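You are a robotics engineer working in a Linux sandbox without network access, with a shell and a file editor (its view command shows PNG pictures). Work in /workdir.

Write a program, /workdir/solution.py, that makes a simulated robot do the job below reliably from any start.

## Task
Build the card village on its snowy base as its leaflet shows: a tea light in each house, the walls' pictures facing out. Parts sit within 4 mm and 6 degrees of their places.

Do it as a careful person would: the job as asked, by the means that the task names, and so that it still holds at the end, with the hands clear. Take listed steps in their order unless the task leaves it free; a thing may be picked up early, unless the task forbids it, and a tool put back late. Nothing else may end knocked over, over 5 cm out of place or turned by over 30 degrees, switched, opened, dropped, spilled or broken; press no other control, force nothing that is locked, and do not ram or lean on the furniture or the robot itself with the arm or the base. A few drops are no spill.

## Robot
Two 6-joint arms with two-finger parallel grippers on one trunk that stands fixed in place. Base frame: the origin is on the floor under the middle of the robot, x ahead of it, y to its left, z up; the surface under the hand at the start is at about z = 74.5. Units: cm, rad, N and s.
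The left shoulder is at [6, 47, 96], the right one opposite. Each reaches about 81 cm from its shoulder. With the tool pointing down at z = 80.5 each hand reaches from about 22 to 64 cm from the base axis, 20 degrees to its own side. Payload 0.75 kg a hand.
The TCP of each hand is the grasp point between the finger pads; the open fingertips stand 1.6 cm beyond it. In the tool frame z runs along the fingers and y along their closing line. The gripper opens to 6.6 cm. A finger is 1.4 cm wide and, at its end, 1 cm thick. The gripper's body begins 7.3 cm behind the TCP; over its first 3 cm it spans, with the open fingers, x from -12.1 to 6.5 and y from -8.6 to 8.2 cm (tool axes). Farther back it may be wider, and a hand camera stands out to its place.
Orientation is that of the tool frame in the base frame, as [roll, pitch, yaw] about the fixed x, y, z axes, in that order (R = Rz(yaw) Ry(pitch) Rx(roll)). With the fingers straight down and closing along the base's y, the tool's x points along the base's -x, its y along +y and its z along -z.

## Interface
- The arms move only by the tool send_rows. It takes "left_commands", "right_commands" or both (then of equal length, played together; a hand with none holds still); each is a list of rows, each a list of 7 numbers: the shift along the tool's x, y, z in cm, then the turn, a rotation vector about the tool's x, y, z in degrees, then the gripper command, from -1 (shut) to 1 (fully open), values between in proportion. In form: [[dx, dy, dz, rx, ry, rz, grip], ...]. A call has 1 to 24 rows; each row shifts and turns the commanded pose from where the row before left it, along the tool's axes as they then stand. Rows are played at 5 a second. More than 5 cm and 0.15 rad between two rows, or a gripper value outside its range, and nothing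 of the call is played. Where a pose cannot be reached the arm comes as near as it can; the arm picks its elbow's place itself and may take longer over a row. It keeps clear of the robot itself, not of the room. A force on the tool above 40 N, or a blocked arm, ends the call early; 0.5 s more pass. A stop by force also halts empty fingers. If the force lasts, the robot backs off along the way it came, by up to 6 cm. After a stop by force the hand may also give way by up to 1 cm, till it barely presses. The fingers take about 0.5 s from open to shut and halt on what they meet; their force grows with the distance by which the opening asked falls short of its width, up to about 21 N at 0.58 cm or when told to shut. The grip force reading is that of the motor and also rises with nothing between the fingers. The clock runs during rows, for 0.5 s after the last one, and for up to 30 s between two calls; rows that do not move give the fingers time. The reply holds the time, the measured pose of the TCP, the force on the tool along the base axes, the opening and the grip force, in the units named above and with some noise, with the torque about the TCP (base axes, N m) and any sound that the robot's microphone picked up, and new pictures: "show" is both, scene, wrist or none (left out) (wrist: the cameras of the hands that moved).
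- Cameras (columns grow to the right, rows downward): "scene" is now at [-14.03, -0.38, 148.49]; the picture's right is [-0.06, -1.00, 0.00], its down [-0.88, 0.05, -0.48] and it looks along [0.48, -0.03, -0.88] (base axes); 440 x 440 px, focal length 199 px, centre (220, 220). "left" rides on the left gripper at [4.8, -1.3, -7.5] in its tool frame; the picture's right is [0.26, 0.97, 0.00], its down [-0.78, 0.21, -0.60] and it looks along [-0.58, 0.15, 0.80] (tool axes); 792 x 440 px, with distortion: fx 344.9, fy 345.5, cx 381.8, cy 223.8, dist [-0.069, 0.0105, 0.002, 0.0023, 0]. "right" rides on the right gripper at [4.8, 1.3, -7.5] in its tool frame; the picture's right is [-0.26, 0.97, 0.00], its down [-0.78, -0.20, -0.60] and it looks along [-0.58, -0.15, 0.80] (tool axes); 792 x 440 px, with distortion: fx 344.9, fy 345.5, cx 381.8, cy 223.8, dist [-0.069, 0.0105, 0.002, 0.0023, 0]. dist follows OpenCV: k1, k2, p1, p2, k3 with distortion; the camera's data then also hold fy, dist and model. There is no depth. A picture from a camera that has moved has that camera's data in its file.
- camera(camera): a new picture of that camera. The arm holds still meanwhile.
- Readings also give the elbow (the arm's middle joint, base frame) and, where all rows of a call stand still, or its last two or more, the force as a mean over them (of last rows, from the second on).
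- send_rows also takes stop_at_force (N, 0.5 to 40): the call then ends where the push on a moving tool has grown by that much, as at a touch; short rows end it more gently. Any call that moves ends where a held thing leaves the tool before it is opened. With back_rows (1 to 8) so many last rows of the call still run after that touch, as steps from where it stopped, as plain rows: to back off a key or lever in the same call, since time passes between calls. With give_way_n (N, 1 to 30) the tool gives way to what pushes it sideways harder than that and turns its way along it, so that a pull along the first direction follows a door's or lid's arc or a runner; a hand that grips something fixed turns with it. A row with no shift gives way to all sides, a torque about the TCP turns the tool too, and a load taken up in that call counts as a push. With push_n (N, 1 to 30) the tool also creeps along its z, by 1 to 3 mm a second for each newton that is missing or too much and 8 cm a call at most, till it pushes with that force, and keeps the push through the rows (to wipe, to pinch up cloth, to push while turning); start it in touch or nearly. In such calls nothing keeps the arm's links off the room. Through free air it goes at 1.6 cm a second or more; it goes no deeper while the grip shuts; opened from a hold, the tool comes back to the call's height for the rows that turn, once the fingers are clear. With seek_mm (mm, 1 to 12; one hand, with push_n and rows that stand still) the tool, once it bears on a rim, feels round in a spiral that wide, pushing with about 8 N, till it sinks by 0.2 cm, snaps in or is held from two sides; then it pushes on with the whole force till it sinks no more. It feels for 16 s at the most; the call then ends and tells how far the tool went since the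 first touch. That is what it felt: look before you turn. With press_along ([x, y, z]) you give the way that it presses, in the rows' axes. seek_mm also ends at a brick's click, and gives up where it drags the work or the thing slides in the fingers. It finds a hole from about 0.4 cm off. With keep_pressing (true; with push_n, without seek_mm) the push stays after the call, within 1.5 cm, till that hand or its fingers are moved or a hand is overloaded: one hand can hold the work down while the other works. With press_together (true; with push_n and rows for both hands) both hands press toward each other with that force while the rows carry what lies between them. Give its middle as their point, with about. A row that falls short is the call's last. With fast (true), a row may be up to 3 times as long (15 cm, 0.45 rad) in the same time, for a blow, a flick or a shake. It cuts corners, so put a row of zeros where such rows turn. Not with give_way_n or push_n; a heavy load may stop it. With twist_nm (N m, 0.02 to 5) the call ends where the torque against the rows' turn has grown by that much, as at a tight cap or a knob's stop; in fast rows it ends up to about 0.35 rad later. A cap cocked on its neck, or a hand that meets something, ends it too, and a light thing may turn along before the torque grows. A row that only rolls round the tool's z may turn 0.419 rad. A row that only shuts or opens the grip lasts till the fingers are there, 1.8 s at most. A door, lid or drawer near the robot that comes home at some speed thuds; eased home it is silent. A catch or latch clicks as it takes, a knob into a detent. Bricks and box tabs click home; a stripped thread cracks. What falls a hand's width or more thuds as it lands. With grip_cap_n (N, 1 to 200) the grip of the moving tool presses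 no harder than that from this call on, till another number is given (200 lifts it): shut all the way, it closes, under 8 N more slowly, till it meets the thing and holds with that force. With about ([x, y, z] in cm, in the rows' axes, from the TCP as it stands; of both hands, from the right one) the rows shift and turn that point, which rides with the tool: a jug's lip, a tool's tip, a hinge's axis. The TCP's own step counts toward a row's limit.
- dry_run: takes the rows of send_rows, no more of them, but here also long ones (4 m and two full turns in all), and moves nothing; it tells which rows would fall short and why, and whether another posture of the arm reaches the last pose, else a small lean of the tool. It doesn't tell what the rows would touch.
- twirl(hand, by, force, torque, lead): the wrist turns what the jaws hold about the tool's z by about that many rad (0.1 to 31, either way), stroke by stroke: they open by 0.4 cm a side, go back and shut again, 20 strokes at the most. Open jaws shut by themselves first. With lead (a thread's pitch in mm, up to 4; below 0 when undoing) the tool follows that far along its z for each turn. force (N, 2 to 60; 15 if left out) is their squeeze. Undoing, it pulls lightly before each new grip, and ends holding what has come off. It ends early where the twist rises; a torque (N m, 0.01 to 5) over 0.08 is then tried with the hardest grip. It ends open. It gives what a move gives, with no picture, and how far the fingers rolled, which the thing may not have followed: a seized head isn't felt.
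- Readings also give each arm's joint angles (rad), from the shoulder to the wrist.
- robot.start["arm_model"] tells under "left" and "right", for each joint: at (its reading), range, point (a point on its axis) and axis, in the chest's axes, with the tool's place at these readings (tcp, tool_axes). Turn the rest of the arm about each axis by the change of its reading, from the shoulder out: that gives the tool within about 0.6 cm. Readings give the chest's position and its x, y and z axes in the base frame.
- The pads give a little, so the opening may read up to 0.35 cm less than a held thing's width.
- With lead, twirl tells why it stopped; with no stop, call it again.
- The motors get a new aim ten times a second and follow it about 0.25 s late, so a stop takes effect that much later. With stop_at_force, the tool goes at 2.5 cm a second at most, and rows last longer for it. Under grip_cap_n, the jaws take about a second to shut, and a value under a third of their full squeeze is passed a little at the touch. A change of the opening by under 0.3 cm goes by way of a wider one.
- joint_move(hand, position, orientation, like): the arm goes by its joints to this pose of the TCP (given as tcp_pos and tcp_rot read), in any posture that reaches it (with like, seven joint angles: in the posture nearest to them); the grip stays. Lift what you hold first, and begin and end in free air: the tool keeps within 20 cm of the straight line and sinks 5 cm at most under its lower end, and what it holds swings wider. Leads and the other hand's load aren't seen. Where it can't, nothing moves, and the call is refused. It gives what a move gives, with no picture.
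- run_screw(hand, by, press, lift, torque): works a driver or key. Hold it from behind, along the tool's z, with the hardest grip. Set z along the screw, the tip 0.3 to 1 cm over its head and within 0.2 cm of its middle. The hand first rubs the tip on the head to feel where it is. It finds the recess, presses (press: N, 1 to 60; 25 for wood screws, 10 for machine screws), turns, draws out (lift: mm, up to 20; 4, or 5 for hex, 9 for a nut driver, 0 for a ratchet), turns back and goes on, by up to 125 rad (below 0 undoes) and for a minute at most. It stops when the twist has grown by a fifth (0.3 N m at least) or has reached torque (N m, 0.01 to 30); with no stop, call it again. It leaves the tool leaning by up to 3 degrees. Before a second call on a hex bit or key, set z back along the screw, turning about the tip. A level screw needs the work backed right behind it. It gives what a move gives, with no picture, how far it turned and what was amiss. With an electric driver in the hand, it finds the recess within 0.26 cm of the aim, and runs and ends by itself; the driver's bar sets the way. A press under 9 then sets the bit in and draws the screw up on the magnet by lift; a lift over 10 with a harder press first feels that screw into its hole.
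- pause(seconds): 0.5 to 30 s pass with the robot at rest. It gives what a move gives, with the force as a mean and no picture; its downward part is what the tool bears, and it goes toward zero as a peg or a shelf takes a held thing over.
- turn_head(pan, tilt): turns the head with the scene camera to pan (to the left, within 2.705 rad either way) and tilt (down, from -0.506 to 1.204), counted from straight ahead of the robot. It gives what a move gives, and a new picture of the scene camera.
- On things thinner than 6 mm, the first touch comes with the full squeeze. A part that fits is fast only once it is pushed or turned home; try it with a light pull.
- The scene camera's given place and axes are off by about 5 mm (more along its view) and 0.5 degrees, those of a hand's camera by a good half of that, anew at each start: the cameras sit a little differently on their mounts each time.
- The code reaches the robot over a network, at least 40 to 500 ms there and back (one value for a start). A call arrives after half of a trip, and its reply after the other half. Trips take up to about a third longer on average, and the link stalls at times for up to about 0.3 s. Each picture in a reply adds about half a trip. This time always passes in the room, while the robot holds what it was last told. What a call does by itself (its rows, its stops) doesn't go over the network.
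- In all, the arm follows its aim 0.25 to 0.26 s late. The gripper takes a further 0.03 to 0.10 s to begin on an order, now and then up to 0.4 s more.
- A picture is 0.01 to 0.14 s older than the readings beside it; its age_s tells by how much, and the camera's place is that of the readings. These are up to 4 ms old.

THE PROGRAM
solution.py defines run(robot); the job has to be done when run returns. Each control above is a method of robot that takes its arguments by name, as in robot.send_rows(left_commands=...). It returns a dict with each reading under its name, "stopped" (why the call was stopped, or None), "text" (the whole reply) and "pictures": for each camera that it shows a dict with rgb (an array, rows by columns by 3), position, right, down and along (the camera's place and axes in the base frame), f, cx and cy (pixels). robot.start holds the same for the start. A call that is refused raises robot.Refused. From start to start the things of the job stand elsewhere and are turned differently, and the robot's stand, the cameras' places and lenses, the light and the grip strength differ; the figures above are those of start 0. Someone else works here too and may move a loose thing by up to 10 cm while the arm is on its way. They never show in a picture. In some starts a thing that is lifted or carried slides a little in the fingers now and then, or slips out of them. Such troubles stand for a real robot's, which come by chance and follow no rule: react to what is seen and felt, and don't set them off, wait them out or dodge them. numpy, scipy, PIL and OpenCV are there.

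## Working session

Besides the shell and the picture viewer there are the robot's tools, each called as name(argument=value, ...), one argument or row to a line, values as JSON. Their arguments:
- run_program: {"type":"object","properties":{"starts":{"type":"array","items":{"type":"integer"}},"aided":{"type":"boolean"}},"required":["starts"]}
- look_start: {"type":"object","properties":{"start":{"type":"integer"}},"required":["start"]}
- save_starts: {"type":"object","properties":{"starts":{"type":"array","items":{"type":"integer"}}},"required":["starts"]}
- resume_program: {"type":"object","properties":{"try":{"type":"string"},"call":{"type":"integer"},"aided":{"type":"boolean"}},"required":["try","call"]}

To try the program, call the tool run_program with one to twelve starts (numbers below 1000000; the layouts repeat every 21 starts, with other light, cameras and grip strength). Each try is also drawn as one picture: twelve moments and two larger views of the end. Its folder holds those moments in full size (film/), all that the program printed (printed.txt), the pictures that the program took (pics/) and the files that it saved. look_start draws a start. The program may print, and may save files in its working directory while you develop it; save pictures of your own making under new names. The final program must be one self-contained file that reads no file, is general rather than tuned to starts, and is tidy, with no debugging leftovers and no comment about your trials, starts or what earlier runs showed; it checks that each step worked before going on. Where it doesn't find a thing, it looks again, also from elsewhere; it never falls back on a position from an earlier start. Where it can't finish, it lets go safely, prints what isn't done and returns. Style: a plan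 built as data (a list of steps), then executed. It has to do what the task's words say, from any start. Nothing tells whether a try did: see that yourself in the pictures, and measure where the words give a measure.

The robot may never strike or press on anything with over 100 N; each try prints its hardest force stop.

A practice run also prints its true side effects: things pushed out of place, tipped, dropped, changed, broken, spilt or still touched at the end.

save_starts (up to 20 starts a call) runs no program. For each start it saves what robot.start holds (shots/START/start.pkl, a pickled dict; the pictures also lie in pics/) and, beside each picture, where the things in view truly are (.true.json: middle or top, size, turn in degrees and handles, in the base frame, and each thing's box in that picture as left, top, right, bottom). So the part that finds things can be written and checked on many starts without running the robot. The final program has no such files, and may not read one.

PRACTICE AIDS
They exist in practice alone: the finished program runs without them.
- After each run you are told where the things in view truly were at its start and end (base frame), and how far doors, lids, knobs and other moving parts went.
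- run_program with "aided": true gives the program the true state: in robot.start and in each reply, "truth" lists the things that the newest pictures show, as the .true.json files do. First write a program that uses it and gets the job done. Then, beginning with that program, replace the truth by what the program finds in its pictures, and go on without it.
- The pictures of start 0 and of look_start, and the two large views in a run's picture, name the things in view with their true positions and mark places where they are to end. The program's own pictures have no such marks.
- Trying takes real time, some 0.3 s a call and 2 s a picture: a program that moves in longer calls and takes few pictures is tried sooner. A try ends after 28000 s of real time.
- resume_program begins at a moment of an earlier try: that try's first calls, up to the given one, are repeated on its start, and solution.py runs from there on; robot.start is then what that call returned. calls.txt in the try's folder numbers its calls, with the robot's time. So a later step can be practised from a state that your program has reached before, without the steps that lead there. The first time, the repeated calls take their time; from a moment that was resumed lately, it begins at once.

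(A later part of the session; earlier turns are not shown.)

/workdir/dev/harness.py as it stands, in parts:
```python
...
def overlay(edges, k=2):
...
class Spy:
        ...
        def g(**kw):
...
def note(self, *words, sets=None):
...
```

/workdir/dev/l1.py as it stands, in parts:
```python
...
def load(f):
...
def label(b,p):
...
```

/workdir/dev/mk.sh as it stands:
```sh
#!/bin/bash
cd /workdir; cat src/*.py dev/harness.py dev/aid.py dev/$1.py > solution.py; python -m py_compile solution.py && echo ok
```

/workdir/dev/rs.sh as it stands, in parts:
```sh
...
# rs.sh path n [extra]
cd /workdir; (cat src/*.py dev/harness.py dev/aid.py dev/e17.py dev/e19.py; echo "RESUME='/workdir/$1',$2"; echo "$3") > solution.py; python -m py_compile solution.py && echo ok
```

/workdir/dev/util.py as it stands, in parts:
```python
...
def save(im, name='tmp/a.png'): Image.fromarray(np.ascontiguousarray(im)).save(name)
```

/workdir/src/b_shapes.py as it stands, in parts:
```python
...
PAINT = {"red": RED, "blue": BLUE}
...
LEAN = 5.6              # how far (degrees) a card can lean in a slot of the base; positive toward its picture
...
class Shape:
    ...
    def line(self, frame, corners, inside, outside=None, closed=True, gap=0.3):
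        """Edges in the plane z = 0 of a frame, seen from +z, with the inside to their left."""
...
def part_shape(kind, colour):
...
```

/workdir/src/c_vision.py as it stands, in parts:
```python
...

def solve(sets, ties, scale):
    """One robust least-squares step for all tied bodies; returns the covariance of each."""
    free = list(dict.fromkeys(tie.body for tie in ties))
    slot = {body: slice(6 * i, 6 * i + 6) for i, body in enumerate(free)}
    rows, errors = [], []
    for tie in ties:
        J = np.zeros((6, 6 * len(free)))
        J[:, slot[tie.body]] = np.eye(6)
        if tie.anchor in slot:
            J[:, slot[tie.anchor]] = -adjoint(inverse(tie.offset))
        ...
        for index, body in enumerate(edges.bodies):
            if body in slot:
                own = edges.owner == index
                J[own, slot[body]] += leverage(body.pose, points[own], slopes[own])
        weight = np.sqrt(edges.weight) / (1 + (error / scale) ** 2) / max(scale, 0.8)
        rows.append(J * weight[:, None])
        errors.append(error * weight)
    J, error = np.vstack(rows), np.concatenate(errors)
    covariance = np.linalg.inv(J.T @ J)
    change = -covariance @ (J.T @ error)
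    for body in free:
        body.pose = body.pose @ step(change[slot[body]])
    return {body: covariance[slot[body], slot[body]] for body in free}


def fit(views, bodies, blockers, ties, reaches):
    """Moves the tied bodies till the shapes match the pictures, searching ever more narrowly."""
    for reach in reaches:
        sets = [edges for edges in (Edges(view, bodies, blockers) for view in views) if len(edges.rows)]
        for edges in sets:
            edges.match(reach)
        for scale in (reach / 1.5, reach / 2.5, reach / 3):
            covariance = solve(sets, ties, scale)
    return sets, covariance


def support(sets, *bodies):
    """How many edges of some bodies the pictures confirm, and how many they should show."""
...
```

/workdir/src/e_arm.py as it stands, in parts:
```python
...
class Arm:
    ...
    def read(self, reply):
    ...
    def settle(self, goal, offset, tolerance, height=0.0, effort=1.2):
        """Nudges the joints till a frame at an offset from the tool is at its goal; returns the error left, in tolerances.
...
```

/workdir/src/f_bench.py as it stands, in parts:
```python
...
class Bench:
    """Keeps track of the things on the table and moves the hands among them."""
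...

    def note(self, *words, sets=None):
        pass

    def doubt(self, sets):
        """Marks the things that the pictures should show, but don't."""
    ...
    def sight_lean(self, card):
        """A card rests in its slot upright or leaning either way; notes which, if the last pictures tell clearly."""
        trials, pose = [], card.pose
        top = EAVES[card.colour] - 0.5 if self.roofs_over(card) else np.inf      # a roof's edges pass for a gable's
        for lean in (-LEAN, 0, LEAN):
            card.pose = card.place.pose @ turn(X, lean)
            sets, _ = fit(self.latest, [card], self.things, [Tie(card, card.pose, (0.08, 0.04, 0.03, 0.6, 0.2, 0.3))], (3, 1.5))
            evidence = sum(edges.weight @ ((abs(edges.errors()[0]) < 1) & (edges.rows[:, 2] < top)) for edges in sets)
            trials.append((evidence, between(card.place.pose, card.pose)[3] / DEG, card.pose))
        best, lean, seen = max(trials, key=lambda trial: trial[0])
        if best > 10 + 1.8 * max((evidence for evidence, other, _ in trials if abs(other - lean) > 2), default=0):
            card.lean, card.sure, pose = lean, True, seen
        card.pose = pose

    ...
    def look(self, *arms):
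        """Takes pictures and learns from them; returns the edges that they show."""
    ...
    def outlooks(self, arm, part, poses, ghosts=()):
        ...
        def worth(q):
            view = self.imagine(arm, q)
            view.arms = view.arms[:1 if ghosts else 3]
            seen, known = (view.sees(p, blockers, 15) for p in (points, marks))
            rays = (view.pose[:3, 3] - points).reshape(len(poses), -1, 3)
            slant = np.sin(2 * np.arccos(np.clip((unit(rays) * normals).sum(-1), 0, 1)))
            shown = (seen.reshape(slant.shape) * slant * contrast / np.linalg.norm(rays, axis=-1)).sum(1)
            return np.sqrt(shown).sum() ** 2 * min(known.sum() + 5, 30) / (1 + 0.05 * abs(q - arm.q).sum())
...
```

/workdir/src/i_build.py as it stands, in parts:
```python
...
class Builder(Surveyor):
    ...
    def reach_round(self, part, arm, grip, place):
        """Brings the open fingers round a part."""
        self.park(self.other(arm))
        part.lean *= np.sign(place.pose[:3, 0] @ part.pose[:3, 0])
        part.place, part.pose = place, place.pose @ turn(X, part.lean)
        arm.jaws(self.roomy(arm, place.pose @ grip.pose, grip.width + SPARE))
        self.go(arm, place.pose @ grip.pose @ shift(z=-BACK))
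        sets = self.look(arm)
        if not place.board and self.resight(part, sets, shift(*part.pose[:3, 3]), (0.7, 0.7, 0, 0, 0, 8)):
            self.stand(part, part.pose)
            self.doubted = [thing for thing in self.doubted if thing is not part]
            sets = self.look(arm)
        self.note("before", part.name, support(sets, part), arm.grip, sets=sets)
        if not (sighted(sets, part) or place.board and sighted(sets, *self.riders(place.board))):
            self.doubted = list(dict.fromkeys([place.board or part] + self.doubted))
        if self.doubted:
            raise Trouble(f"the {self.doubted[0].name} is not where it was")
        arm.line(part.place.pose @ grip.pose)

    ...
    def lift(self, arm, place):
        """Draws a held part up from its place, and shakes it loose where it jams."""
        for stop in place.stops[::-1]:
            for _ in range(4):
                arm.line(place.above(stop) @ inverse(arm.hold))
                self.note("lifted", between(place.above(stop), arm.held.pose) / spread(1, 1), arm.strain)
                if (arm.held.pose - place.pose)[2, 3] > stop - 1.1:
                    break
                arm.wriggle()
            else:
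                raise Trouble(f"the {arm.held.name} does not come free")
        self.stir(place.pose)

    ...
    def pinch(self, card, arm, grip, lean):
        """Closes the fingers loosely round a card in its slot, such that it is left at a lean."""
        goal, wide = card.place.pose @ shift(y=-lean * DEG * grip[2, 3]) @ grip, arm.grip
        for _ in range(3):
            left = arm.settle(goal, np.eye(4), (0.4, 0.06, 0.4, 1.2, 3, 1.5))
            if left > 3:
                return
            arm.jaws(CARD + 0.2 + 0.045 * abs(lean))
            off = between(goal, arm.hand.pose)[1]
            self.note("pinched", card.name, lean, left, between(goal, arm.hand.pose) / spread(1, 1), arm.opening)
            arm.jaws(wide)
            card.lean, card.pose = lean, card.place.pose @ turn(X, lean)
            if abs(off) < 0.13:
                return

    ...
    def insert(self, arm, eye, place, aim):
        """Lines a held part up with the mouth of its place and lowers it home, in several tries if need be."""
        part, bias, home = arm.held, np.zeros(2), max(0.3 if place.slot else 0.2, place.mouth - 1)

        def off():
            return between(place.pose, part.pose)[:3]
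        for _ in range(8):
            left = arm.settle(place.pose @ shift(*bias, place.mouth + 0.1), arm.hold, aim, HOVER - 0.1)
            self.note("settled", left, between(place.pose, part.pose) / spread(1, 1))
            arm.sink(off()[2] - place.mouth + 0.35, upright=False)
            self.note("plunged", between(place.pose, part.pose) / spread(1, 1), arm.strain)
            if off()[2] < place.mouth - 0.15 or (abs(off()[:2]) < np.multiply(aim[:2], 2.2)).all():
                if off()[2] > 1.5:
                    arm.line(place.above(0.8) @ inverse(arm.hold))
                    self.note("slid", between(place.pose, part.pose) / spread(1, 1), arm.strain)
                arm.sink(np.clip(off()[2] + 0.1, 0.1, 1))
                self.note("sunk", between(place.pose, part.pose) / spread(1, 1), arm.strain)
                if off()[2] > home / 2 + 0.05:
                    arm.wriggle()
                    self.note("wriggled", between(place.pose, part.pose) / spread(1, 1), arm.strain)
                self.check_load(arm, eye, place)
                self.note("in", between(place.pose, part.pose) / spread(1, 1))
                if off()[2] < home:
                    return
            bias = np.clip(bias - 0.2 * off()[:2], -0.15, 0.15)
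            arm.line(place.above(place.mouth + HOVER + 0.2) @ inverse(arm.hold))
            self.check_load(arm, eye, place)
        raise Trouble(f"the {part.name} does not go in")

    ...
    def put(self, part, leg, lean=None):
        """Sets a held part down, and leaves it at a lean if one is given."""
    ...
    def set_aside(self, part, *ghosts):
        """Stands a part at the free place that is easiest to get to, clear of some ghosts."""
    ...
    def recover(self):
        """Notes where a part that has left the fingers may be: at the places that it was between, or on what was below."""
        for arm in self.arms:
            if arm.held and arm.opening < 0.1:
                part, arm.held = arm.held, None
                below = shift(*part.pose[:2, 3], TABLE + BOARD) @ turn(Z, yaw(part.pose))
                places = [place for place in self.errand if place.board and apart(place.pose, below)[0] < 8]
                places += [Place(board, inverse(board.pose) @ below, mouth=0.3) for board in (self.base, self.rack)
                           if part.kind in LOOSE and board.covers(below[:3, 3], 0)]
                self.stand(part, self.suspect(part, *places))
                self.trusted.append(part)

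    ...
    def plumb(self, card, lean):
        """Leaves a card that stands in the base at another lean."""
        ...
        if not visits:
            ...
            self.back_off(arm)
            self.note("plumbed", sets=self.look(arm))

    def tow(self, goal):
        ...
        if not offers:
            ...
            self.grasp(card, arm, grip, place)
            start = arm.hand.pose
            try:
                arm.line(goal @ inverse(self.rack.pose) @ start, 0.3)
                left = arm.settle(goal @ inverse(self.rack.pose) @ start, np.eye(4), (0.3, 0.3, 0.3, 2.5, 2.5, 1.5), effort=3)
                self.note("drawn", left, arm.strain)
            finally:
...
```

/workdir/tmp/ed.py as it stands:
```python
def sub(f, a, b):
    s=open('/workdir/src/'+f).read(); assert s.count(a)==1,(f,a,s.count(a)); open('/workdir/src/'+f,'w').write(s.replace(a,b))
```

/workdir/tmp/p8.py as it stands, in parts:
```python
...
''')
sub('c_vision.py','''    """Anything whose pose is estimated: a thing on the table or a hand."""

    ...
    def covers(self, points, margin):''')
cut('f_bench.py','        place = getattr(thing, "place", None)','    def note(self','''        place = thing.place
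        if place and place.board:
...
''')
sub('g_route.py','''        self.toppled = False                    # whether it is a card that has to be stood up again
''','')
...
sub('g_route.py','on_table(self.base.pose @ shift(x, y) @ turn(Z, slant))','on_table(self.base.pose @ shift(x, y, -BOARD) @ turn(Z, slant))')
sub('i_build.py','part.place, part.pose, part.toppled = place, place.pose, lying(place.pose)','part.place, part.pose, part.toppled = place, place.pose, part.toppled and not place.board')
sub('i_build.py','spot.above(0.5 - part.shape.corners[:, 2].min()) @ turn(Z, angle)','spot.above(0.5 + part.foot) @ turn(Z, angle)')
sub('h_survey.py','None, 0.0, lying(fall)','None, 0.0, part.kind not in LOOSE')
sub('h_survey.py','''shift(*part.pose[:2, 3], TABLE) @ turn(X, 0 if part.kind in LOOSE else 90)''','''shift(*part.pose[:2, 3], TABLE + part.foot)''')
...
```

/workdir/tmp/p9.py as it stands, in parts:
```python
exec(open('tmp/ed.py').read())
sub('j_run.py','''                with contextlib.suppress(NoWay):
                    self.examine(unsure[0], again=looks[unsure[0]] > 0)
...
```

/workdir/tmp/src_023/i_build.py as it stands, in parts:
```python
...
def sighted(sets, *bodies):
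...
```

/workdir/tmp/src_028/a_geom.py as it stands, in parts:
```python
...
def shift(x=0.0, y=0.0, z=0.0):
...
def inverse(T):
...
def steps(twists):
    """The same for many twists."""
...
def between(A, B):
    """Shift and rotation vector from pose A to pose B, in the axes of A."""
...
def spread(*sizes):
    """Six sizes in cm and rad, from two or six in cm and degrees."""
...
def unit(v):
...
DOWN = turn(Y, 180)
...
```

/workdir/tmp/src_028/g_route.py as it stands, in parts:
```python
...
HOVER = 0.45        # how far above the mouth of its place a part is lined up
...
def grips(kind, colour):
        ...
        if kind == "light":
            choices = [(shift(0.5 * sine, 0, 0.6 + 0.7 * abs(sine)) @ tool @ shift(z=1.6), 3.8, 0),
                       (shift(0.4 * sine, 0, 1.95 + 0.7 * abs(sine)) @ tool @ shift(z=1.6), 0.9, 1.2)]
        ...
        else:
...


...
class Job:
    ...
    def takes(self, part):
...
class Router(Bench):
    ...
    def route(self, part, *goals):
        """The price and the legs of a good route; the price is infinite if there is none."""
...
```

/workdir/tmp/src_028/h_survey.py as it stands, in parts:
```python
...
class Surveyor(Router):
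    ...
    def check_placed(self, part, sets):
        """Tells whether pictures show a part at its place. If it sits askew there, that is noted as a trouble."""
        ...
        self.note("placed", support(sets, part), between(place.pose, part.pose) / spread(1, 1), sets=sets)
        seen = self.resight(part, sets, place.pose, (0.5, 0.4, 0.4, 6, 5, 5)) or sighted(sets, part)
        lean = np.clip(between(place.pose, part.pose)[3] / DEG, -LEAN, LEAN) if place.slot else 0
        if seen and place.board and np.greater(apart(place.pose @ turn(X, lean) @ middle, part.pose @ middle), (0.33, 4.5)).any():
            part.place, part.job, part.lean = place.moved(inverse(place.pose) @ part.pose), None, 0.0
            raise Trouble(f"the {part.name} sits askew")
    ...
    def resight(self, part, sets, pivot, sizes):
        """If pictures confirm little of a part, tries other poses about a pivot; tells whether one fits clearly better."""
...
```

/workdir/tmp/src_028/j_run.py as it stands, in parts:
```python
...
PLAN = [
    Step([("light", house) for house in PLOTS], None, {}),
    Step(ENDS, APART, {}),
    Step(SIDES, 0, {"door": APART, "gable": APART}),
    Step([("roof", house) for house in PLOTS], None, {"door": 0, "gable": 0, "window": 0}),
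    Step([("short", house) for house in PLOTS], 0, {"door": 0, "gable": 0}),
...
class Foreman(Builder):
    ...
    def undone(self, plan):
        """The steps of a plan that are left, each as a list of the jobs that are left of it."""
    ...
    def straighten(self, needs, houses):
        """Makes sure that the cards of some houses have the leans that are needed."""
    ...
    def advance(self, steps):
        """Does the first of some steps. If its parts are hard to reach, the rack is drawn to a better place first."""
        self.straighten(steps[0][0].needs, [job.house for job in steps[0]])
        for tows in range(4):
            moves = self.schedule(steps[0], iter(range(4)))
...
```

View /workdir/tmp/b.png

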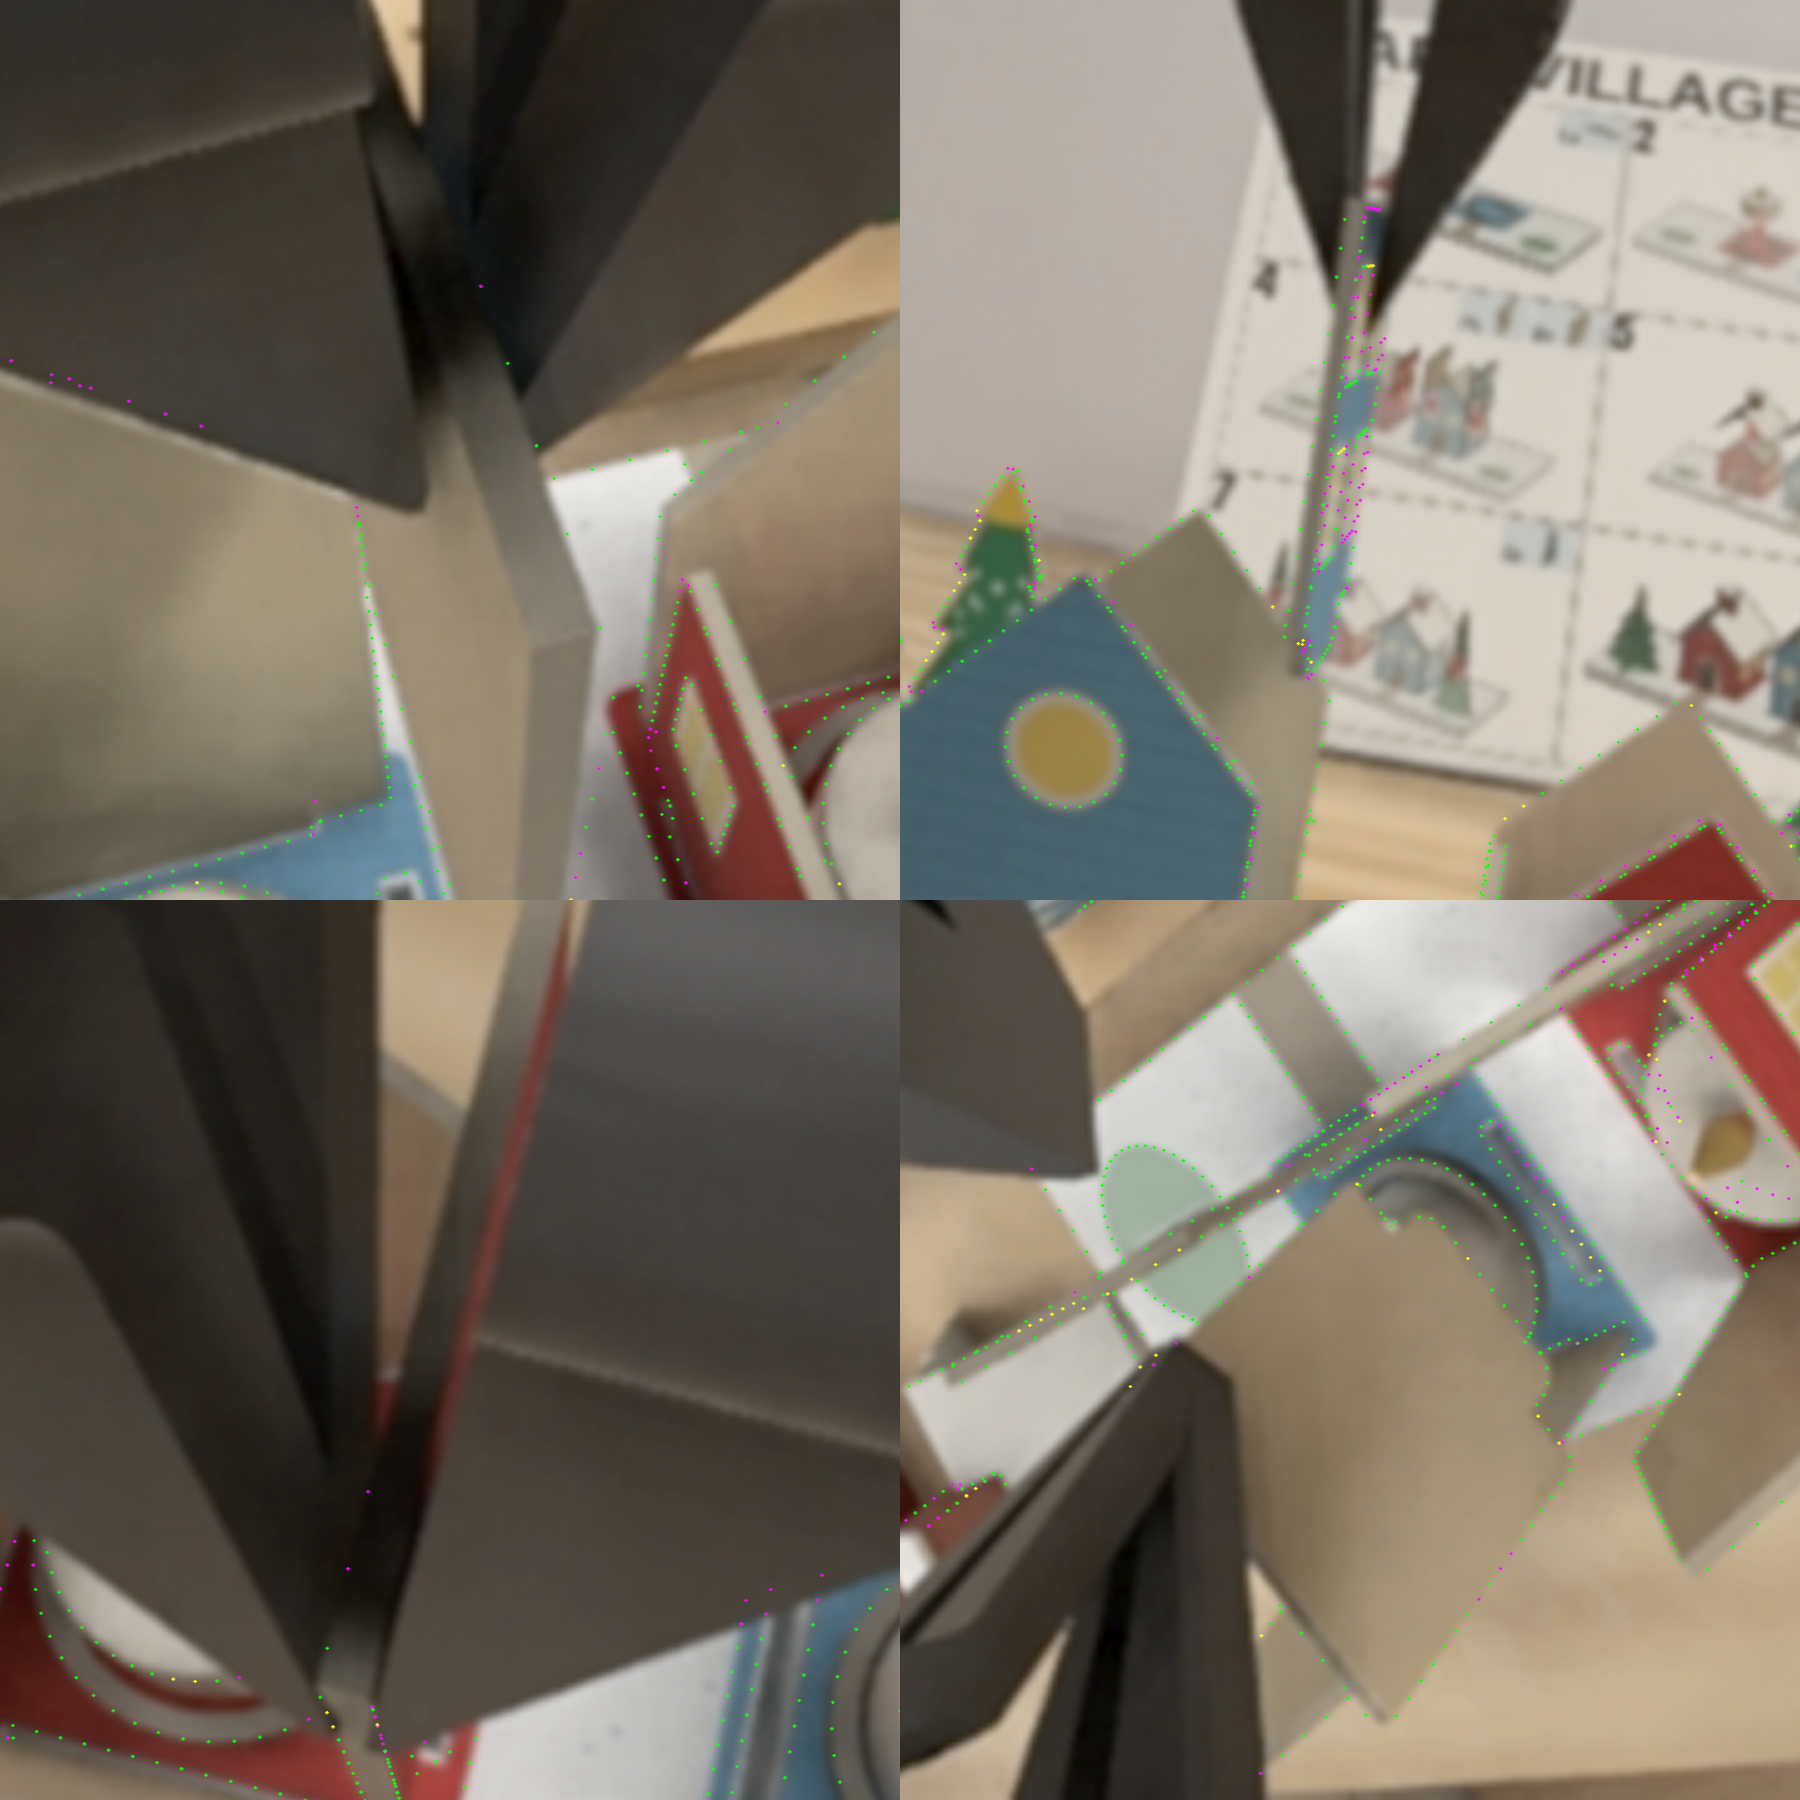

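```bash
cd /workdir && python - <<'EOF'
exec(open('tmp/ed.py').read())
sub('f_bench.py','''            slant = np.sin(2 * np.arccos(np.clip((unit(rays) * normals).sum(-1), 0, 1)))
''','''            facing = np.clip((unit(rays) * normals).sum(-1), 0, 1)
            slant = np.sin(2 * np.arccos(facing)) * (facing > 0.25)
''')
EOF
cat > dev/k12.py <<'EOF'
# lean sighting with and without faint edges
import sys,glob,re
exec(open('dev/l1.py').read().split('if __name__')[0])
shapes=[part_shape(k,c) for k in ('door','gable','window') for c in PAINT]; flags=[s.edges[:,15].copy() for s in shapes]
C=collections.Counter()
for run in sys.argv[1:]:
    for f in sorted(glob.glob(f'runs/{run}/look*.pkl'))[::2]:
        res=[]
        for k in (0,1):
            for s,fl in zip(shapes,flags): s.edges[:,15]=fl*k
            b=load(f)
            if not b.base or not b.rack_home is not None or not b.slotted: break
            prior=[(round(c.lean/LEAN),c.sure) for c in b.slotted]
            for c in b.slotted: c.sure=False
            b.look(*b.shot); res.append([round(c.lean/LEAN) if c.sure else None for c in b.slotted])
        else:
            for c,p,o,n in zip(b.slotted,prior,*res):
                C[(o is not None,n is not None)]+=1
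                if (o is not None and o!=p[0]) or (n is not None and n!=p[0]): print(run[-3:],f[-8:-4],label(b,c),'prior',p,'old',o,'new',n,flush=True)
print(C)
EOF
export OMP_NUM_THREADS=1 OPENBLAS_NUM_THREADS=1; time (python dev/k12.py 028_start149  > tmp/o1.txt & python dev/k12.py 028_start151 > tmp/o2.txt; wait); cat tmp/o1.txt tmp/o2.txt
```

```text
149 0509 rd prior (1, np.False_) old 0 new 0
Counter({(False, False): 224, (True, True): 96, (True, False): 16, (False, True): 1})
Counter({(False, False): 219, (True, True): 87, (True, False): 15, (False, True): 1})
real	2m39.770s
user	5m11.421s
sys	0m1.070s
```

```bash
cd /workdir && python - <<'EOF'
exec(open('tmp/ed.py').read())
sub('f_bench.py','if best > 10 + 1.8','if best > 8 + 1.8')
sub('i_build.py','max(0.3 if place.slot else 0.2, place.mouth - 1)','max(0.3, place.mouth - 1)')
sub('i_build.py','''        for _ in range(8):
            left = arm.settle(place.pose''','''        for _ in range(4):
            left = arm.settle(place.pose''')
sub('g_route.py','shift(0.5 * sine, 0, 0.6 + 0.7 * abs(sine))','shift(0.5 * sine, 0, 0.7 + 0.7 * abs(sine))')
sub('h_survey.py','''        seen = self.resight(part, sets, place.pose, (0.5, 0.4, 0.4, 6, 5, 5)) or sighted(sets, part)
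''','''        seen = self.resight(part, sets, place.pose, (0.5, 0.4, 0.4, 6, 5, 5)) or sighted(sets, part)
        if place.slot and not seen:
            seen = self.resight(part, sets, place.pose, (0, 0, 0.3, 18, 0, 0))      # half out of its slot, a card leans far
''')
EOF
cat > dev/k13.py <<'EOF'
import sys
exec(open('dev/l1.py').read().split('if __name__')[0])
Bench.note=lambda s,*w,**k: print(*map(fmt,w))
ims=[]
for n in (697,700,708):
  for seed in range(2):
    b=load(f'runs/028_start154/look{n:04d}.pkl'); b.__class__=Foreman; b.dice=np.random.default_rng(seed); sets=b.look(*b.shot); g=[p for p in b.parts if p.name=='blue gable'][0]; pl=g.place
    try: print(n,b.check_placed(g,sets))
    except Trouble as t:
        print(n,t,between(pl.pose,g.pose)/spread(1,1)); sets=b.look(*b.shot); print(support(sets,g),g.lean,g.sure); ims.append(overlay(sets[0],1))
b.suspects={}; b.doubted=[]
st=b.undone(PLAN); print([[j.task for j in s] for s in st]); pr,legs=b.route(g,st[0][0].place); print(pr,[(l.arm.side,between(DOWN,l.grip.pose)/spread(1,1),l.put.place.offset[:3,3]) for l in legs])
save(np.vstack(ims[::2]),'tmp/b.png')
EOF
python dev/k13.py | grep -v leans
```

```text
placed [17 167] [-0.01 0.00 0.00 5.25 -0.02 -0.00]
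resight blue gable 17 167 52.10 [0.00 0.00 0.00 0.00 0.00 0.00]
resight blue gable 17 167 148 [0.04 -0.15 0.30 14.43 0.43 -0.08]
697 the blue gable sits askew [ 0.03 -0.17  0.29 19.68  0.41 -0.06]
(np.int64(150), np.int64(171)) -0.007014720422104554 True
placed [17 167] [-0.01 0.00 0.00 5.25 -0.02 -0.00]
resight blue gable 17 167 102 [-0.20 -0.24 -0.33 11.40 3.60 -0.08]
697 the blue gable sits askew [-0.21 -0.21 -0.35 16.65  3.59  0.08]
(np.int64(102), np.int64(158)) 0.021395006344090434 True
placed [22 168] [-0.03 0.00 0.00 4.99 -0.02 -0.01]
resight blue gable 22 168 58.60 [0.00 0.00 0.00 0.00 0.00 0.00]
resight blue gable 22 168 147 [0.10 -0.10 0.25 14.59 0.54 -0.22]
700 the blue gable sits askew [ 0.07 -0.12  0.24 19.58  0.53 -0.21]
(np.int64(147), np.int64(170)) -0.017374421954462413 True
placed [22 168] [-0.03 0.00 0.00 4.99 -0.02 -0.01]
resight blue gable 22 168 103 [-0.14 -0.24 -0.32 11.63 3.19 -0.29]
700 the blue gable sits askew [-0.17 -0.2  -0.34 16.62  3.18 -0.16]
(np.int64(102), np.int64(157)) 0.01591338822683398 True
placed [9 136] [-0.06 -0.00 0.00 5.72 -0.05 -0.01]
resight blue gable 9 136 41.70 [0.00 0.00 0.00 0.00 0.00 0.00]
resight blue gable 9 136 126 [0.09 -0.11 0.31 13.89 -0.03 0.07]
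708 the blue gable sits askew [ 0.02 -0.14  0.3  19.61 -0.09  0.06]
(np.int64(125), np.int64(134)) 0.023772049827839908 True
placed [9 136] [-0.06 -0.00 0.00 5.72 -0.05 -0.01]
resight blue gable 9 136 41.70 [0.00 0.00 0.00 0.00 0.00 0.00]
resight blue gable 9 136 130 [0.10 -0.12 0.27 13.70 -0.21 0.00]
708 the blue gable sits askew [ 0.04 -0.14  0.26 19.42 -0.27 -0.02]
(np.int64(129), np.int64(136)) 0.07901059850603058 True
[[('gable', 'blue', 180)], [('roof', 'red'), ('roof', 'blue')], [('short', 'red'), ('short', 'blue')], [('tall', 'red'), ('tall', 'blue')]]
1.1275510204081634 [('right', array([ -0. ,   0. ,  -8.5,   0. , -25. ,   0. ]), array([4.9 , 4.15, 0.  ]))]
```

```bash
cd /workdir && python - <<'EOF'
exec(open('tmp/ed.py').read())
sub('j_run.py','''        self.straighten(steps[0][0].needs, [job.house for job in steps[0]])
        for tows''','''        for arm in self.arms:
            if arm.held and not any(job.takes(arm.held) for job in steps[0]):
                self.set_aside(arm.held)
        self.straighten(steps[0][0].needs, [job.house for job in steps[0]])
        for tows''')
sub('i_build.py','''            left = arm.settle(place.pose @ shift(*bias, place.mouth + 0.1), arm.hold, aim, HOVER - 0.1)
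            self.note("settled", left, between''','''            arm.settle(place.pose @ shift(*bias, place.mouth + 0.1), arm.hold, aim, HOVER - 0.1)
            self.note("settled", between''')
sub('i_build.py','''                left = arm.settle(goal @ inverse(self.rack.pose) @ start, np.eye(4), (0.3, 0.3, 0.3, 2.5, 2.5, 1.5), effort=3)
                self.note("drawn", left, arm.strain)''','''                arm.settle(change @ start, np.eye(4), (0.3, 0.3, 0.3, 2.5, 2.5, 1.5), effort=3)
                self.note("drawn", arm.strain)''')
sub('i_build.py','''            start = arm.hand.pose
            try:
                arm.line(goal @ inverse(self.rack.pose) @ start, 0.3)''','''            start, change = arm.hand.pose, goal @ inverse(self.rack.pose)
            try:
                arm.line(change @ start, 0.3)''')
sub('i_build.py','''            self.note("plumbed", sets=self.look(arm))''','''            self.look(arm)
            self.note("plumbed")''')
sub('i_build.py','''            left = arm.settle(goal, np.eye(4), (0.4, 0.06, 0.4, 1.2, 3, 1.5))
            if left > 3:
''','''            if arm.settle(goal, np.eye(4), (0.4, 0.06, 0.4, 1.2, 3, 1.5)) > 3:
''')
sub('i_build.py','card.name, lean, left, between','card.name, lean, between')
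sub('c_vision.py','''    """One robust least-squares step for all tied bodies; returns the covariance of each."""''','''    """One robust least-squares step for all tied bodies."""''')
sub('c_vision.py','''    covariance = np.linalg.inv(J.T @ J)
    change = -covariance @ (J.T @ error)
''','''    change = -np.linalg.solve(J.T @ J, J.T @ error)
''')
sub('c_vision.py','''    return {body: covariance[slot[body], slot[body]] for body in free}
''','')
sub('c_vision.py','''            covariance = solve(sets, ties, scale)
    return sets, covariance''','''            solve(sets, ties, scale)
    return sets''')
sub('c_vision.py','searching ever more narrowly."""','searching ever more narrowly; returns the edges."""')
import re,glob
for f in glob.glob('src/*.py'):
    s=open(f).read(); t=re.sub(r'(sets|trial), _ = fit',r'\1 = fit',s)
    if t!=s: open(f,'w').write(t); print(f)
EOF
grep -n "fit(" src/*.py | grep -v misfit | cut -c1-120; grep -ln "_ *= *fit" dev/dry2.py dev/aid.py dev/harness.py; python -c "import pyflakes" ; python -c "import pylint"; cat dev/dry2.py; cat dev/aid.py
```

```text
src/f_bench.py
src/h_survey.py
src/c_vision.py:207:def fit(views, bodies, blockers, ties, reaches):
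src/f_bench.py:224:            sets = fit([view], self.things, self.things, ties, (16, 10, 6, 4, 2.5, 1.5))
src/f_bench.py:270:            sets = fit(self.latest, [card], self.things, [Tie(card, card.pose, (0.08, 0.04, 0.03, 0.6
src/f_bench.py:284:        sets = fit(self.latest, things, things, ties, (8, 5, 3, 1.5))
src/h_survey.py:47:                sets = fit(views, riders, riders + others, [self.tie(body, 1) for body in riders], re
src/h_survey.py:216:                trial = fit(self.latest, [part], self.things, [Tie(part, part.pose, (0.2, 2))], (12,
# whole build on the kinematic stand-in, from a kept survey
import os,sys; os.chdir('/workdir')
exec(open('dev/fake.py').read()); exec(open('dev/harness.py').read())
F=Fake(0); S=Spy(F); b=restore(f'runs/{sys.argv[1]}/survey.pkl',S); b.__class__=Foreman
b.rack_home=b.rack.pose; b.mishaps=[]; b.doubted=[]; b.trusted=[]; b.floor=LOW
r=Relief()
for v in b.views: r.carve(v,[p for p in b.parts if p.place.board])
b.relief=r; b.nerve=0; b.chart([]); b.views=[]
for p in b.parts: p.job=None
for a in b.arms: a.lead*=0; F.T[a.side]=read_pose(a.reply,a.side)
sighted=lambda *a: True
def _look(s,*a):
    for c in s.slotted: c.sure=True
    return []
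Bench.look=_look; belied=lambda *a: False; Arm.wriggle=lambda s: None; Surveyor.find=lambda *a,**k: True
_j=Arm.jaws
def jaws(s,o):
    if o==0: F.w[s.side]=B[0]; s.grip=B[0]; s.play([s.aim])
    else: _j(s,o)
Arm.jaws=jaws; B=[0]; _g=Builder.grasp
def grasp(s,part,arm,grip,place): B[0]=grip.width-0.07; _g(s,part,arm,grip,place)
Builder.grasp=grasp
os.makedirs('tmp/d'+sys.argv[1],exist_ok=True); os.chdir('tmp/d'+sys.argv[1]); print(b.work(PLAN)); b.withdraw(); dump(b)

def from_truth(b, truth, leaf=17):
    t=[t for t in truth if t['name']=='village base'][0]
    b.base=Body('base',shift(*t['centre'][:2],TABLE+BOARD)@turn(Z,t['yaw']),base_shape()); 
    g={t['size'][2]:np.array(t['centre'][:2]) for t in truth if t['name']=='gable wall'}
    d={t['size'][2]:np.array(t['centre'][:2]) for t in truth if t['name']=='door wall'}
    v=g[11.0]-d[11.0]; R=shift(*g[9.0],TABLE+BOARD)@turn(Z,np.degrees(np.arctan2(v[1],v[0])))@shift(3.15,-3.1)
    b.rack=Body('rack',R,rack_shape()); 
    b.parts=[Part(*x) for x in rack_places(b.rack)]
    for t in truth:
        if t['name'] in('snowy roof','battery tea light'):
            b.parts.append(Part('roof' if 'roof' in t['name'] else 'light',None,on_table(shift(*t['centre'][:2])@turn(Z,t['yaw']))))
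    b.clutter=apply(R,[(u,leaf+h*0.35,h-1.4) for u in range(-26,22) for h in range(0,26)]+[(u,v,4) for u in range(-50,-32) for v in range(-22,5)])
LEAF=[17.5,18,17,17,14,16,21,15,16,11,20,12,15,11,12,12,19,18,19,14,15]Traceback (most recent call last):
  File "<string>", line 1, in <module>
    import pyflakes
ModuleNotFoundError: No module named 'pyflakes'
Traceback (most recent call last):
  File "<string>", line 1, in <module>
    import pylint
ModuleNotFoundError: No module named 'pylint'
```

```bash
cd /workdir && cat > dev/final.py <<'EOF'
# builds the tidy file: the sources without their notes; reports what is unused
import glob,re,ast,sys,collections
s=''.join(open(f).read() for f in sorted(glob.glob('/workdir/src/*.py')))
s=s.replace('''    def note(self, *words, sets=None):
        pass

''','')
lines=[l for l in s.split('\n') if not l.strip().startswith('self.note(')]
s='\n'.join(lines)
s=re.sub(r'\n{3,}(?=# -{20})','\n\n\n',s)
s=re.sub(r'\n{4,}','\n\n\n',s).rstrip()+'\n'
assert 'self.note' not in s and 'sets=sets' not in s
tree=ast.parse(s)
loads=collections.Counter(n.id for n in ast.walk(tree) if isinstance(n,ast.Name) and isinstance(n.ctx,ast.Load))
attrs=collections.Counter(n.attr for n in ast.walk(tree) if isinstance(n,ast.Attribute) and isinstance(n.ctx,ast.Load))
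for n in ast.walk(tree):
    if isinstance(n,(ast.FunctionDef,ast.ClassDef)) and not loads[n.name]+attrs[n.name] and not n.name.startswith('__'): print('unused def',n.name)
    if isinstance(n,ast.FunctionDef):
        used={m.id for m in ast.walk(n) if isinstance(m,ast.Name) and isinstance(m.ctx,ast.Load)}
        for name in {m.id for m in ast.walk(n) if isinstance(m,ast.Name) and isinstance(m.ctx,ast.Store)}|{a.arg for a in n.args.args}:
            if name not in used and name not in('_','self'): print('unused local',n.name,name)
    if isinstance(n,ast.Attribute) and isinstance(n.ctx,ast.Store) and not attrs[n.attr]: print('unused attr',n.attr)
    if isinstance(n,(ast.Import,ast.ImportFrom)):
        for a in n.names:
            if not loads[(a.asname or a.name)]: print('unused import',a.name)
for n in tree.body:
    if isinstance(n,ast.Assign):
        for m in ast.walk(n):
            if isinstance(m,ast.Name) and isinstance(m.ctx,ast.Store) and not loads[m.id]: print('unused const',m.id)
print('lines',s.count('\n'),'longest',max(map(len,lines)),'over 130:',sum(len(l)>130 for l in lines))
open(sys.argv[1],'w').write(s)
EOF
python dev/final.py tmp/final.py; awk 'length>130{print FILENAME": "FNR": "$0}' src/*.py | grep -v self.note; export OMP_NUM_THREADS=1 OPENBLAS_NUM_THREADS=1; time (python dev/dry2.py 028_start154 > tmp/o1.txt 2>&1 & python dev/dry2.py 028_start157 > tmp/o2.txt 2>&1; wait); cat tmp/o1.txt tmp/o2.txt
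```

```text
unused def run
lines 2267 longest 139 over 130: 11
src/f_bench.py: 118:                 wanted = [np.minimum(gaps, care ** 3 * gaps) + np.dot(apart(arm.tool(q), end), (1, 0.1)) * care ** 3 * np.array([0.2, 0.5])
src/f_bench.py: 213:                 J = np.c_[jacobian(arm.side, q), adjoint(inverse(arm.tool(q)) @ shift(*shoulder(arm.side))), adjoint(arm.mounting)]
src/f_bench.py: 311:         """Postures from which an arm's camera sees a part at some poses, past the ghosts of the other hand, each with its worth."""
src/g_route.py: 41:     for (z, width), side, way, tilt in itertools.product(rows, (90, 270), (-1, 1), (35, 40, 45, 50, 55, 60, 70, 80, 90, 105, 120)):
src/g_route.py: 54:         self.lean, self.sure = 0.0, False       # how it leans in a slot of the base, and whether that was seen since the last touch
src/g_route.py: 166:         return all(other is part or apart(place.pose, other.pose)[0] > 1 or (other.job and not place.slot) for other in self.parts)
src/h_survey.py: 142:                     if any(self.find(thing, self.views, spots, unturned) for unturned in (True, False)[count > 3 or thing.toppled:]):
src/i_build.py: 5: AIM = {"light": (0.07, 0.07, 0.35, 1.5, 1.5, 6), "roof": (0.15, 0.12, 0.22, 1.5, 1.5, 1.5), "tall": (0.12, 0.12, 0.35, 1.2, 1.2, 2)}
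src/i_build.py: 243:                 return self.set_aside(other, *(Body("", pose @ shift(z=-back), hand_shape(arm.side, OPEN)) for back in (0, 2, BACK)))
src/i_build.py: 281:         arm, index = min(visits, key=lambda key: visits[key].price + 0.5 * choices[key[1]].price - 0.3 * choices[key[1]].pose[2, 3])
src/j_run.py: 41:             wrong = [card for card in cards if card.sure and abs(card.lean - needs[card.kind]) > LEAN / 2 and self.plumbings[card] < 10]
True
calls 557 real 240 pic 1 move 0 cpu 236 MB 250
True
calls 547 real 229 pic 1 move 0 cpu 226 MB 250
real	4m2.467s
user	7m41.696s
sys	0m1.141s
```

```bash
cd /workdir && cp -r src tmp/src_029 && dev/mk.sh e17 && df -h /workdir | tail -1 && du -sh runs
```

```text
ok
/dev/vda        252G   14G   69G  17% /
12G	runs
```

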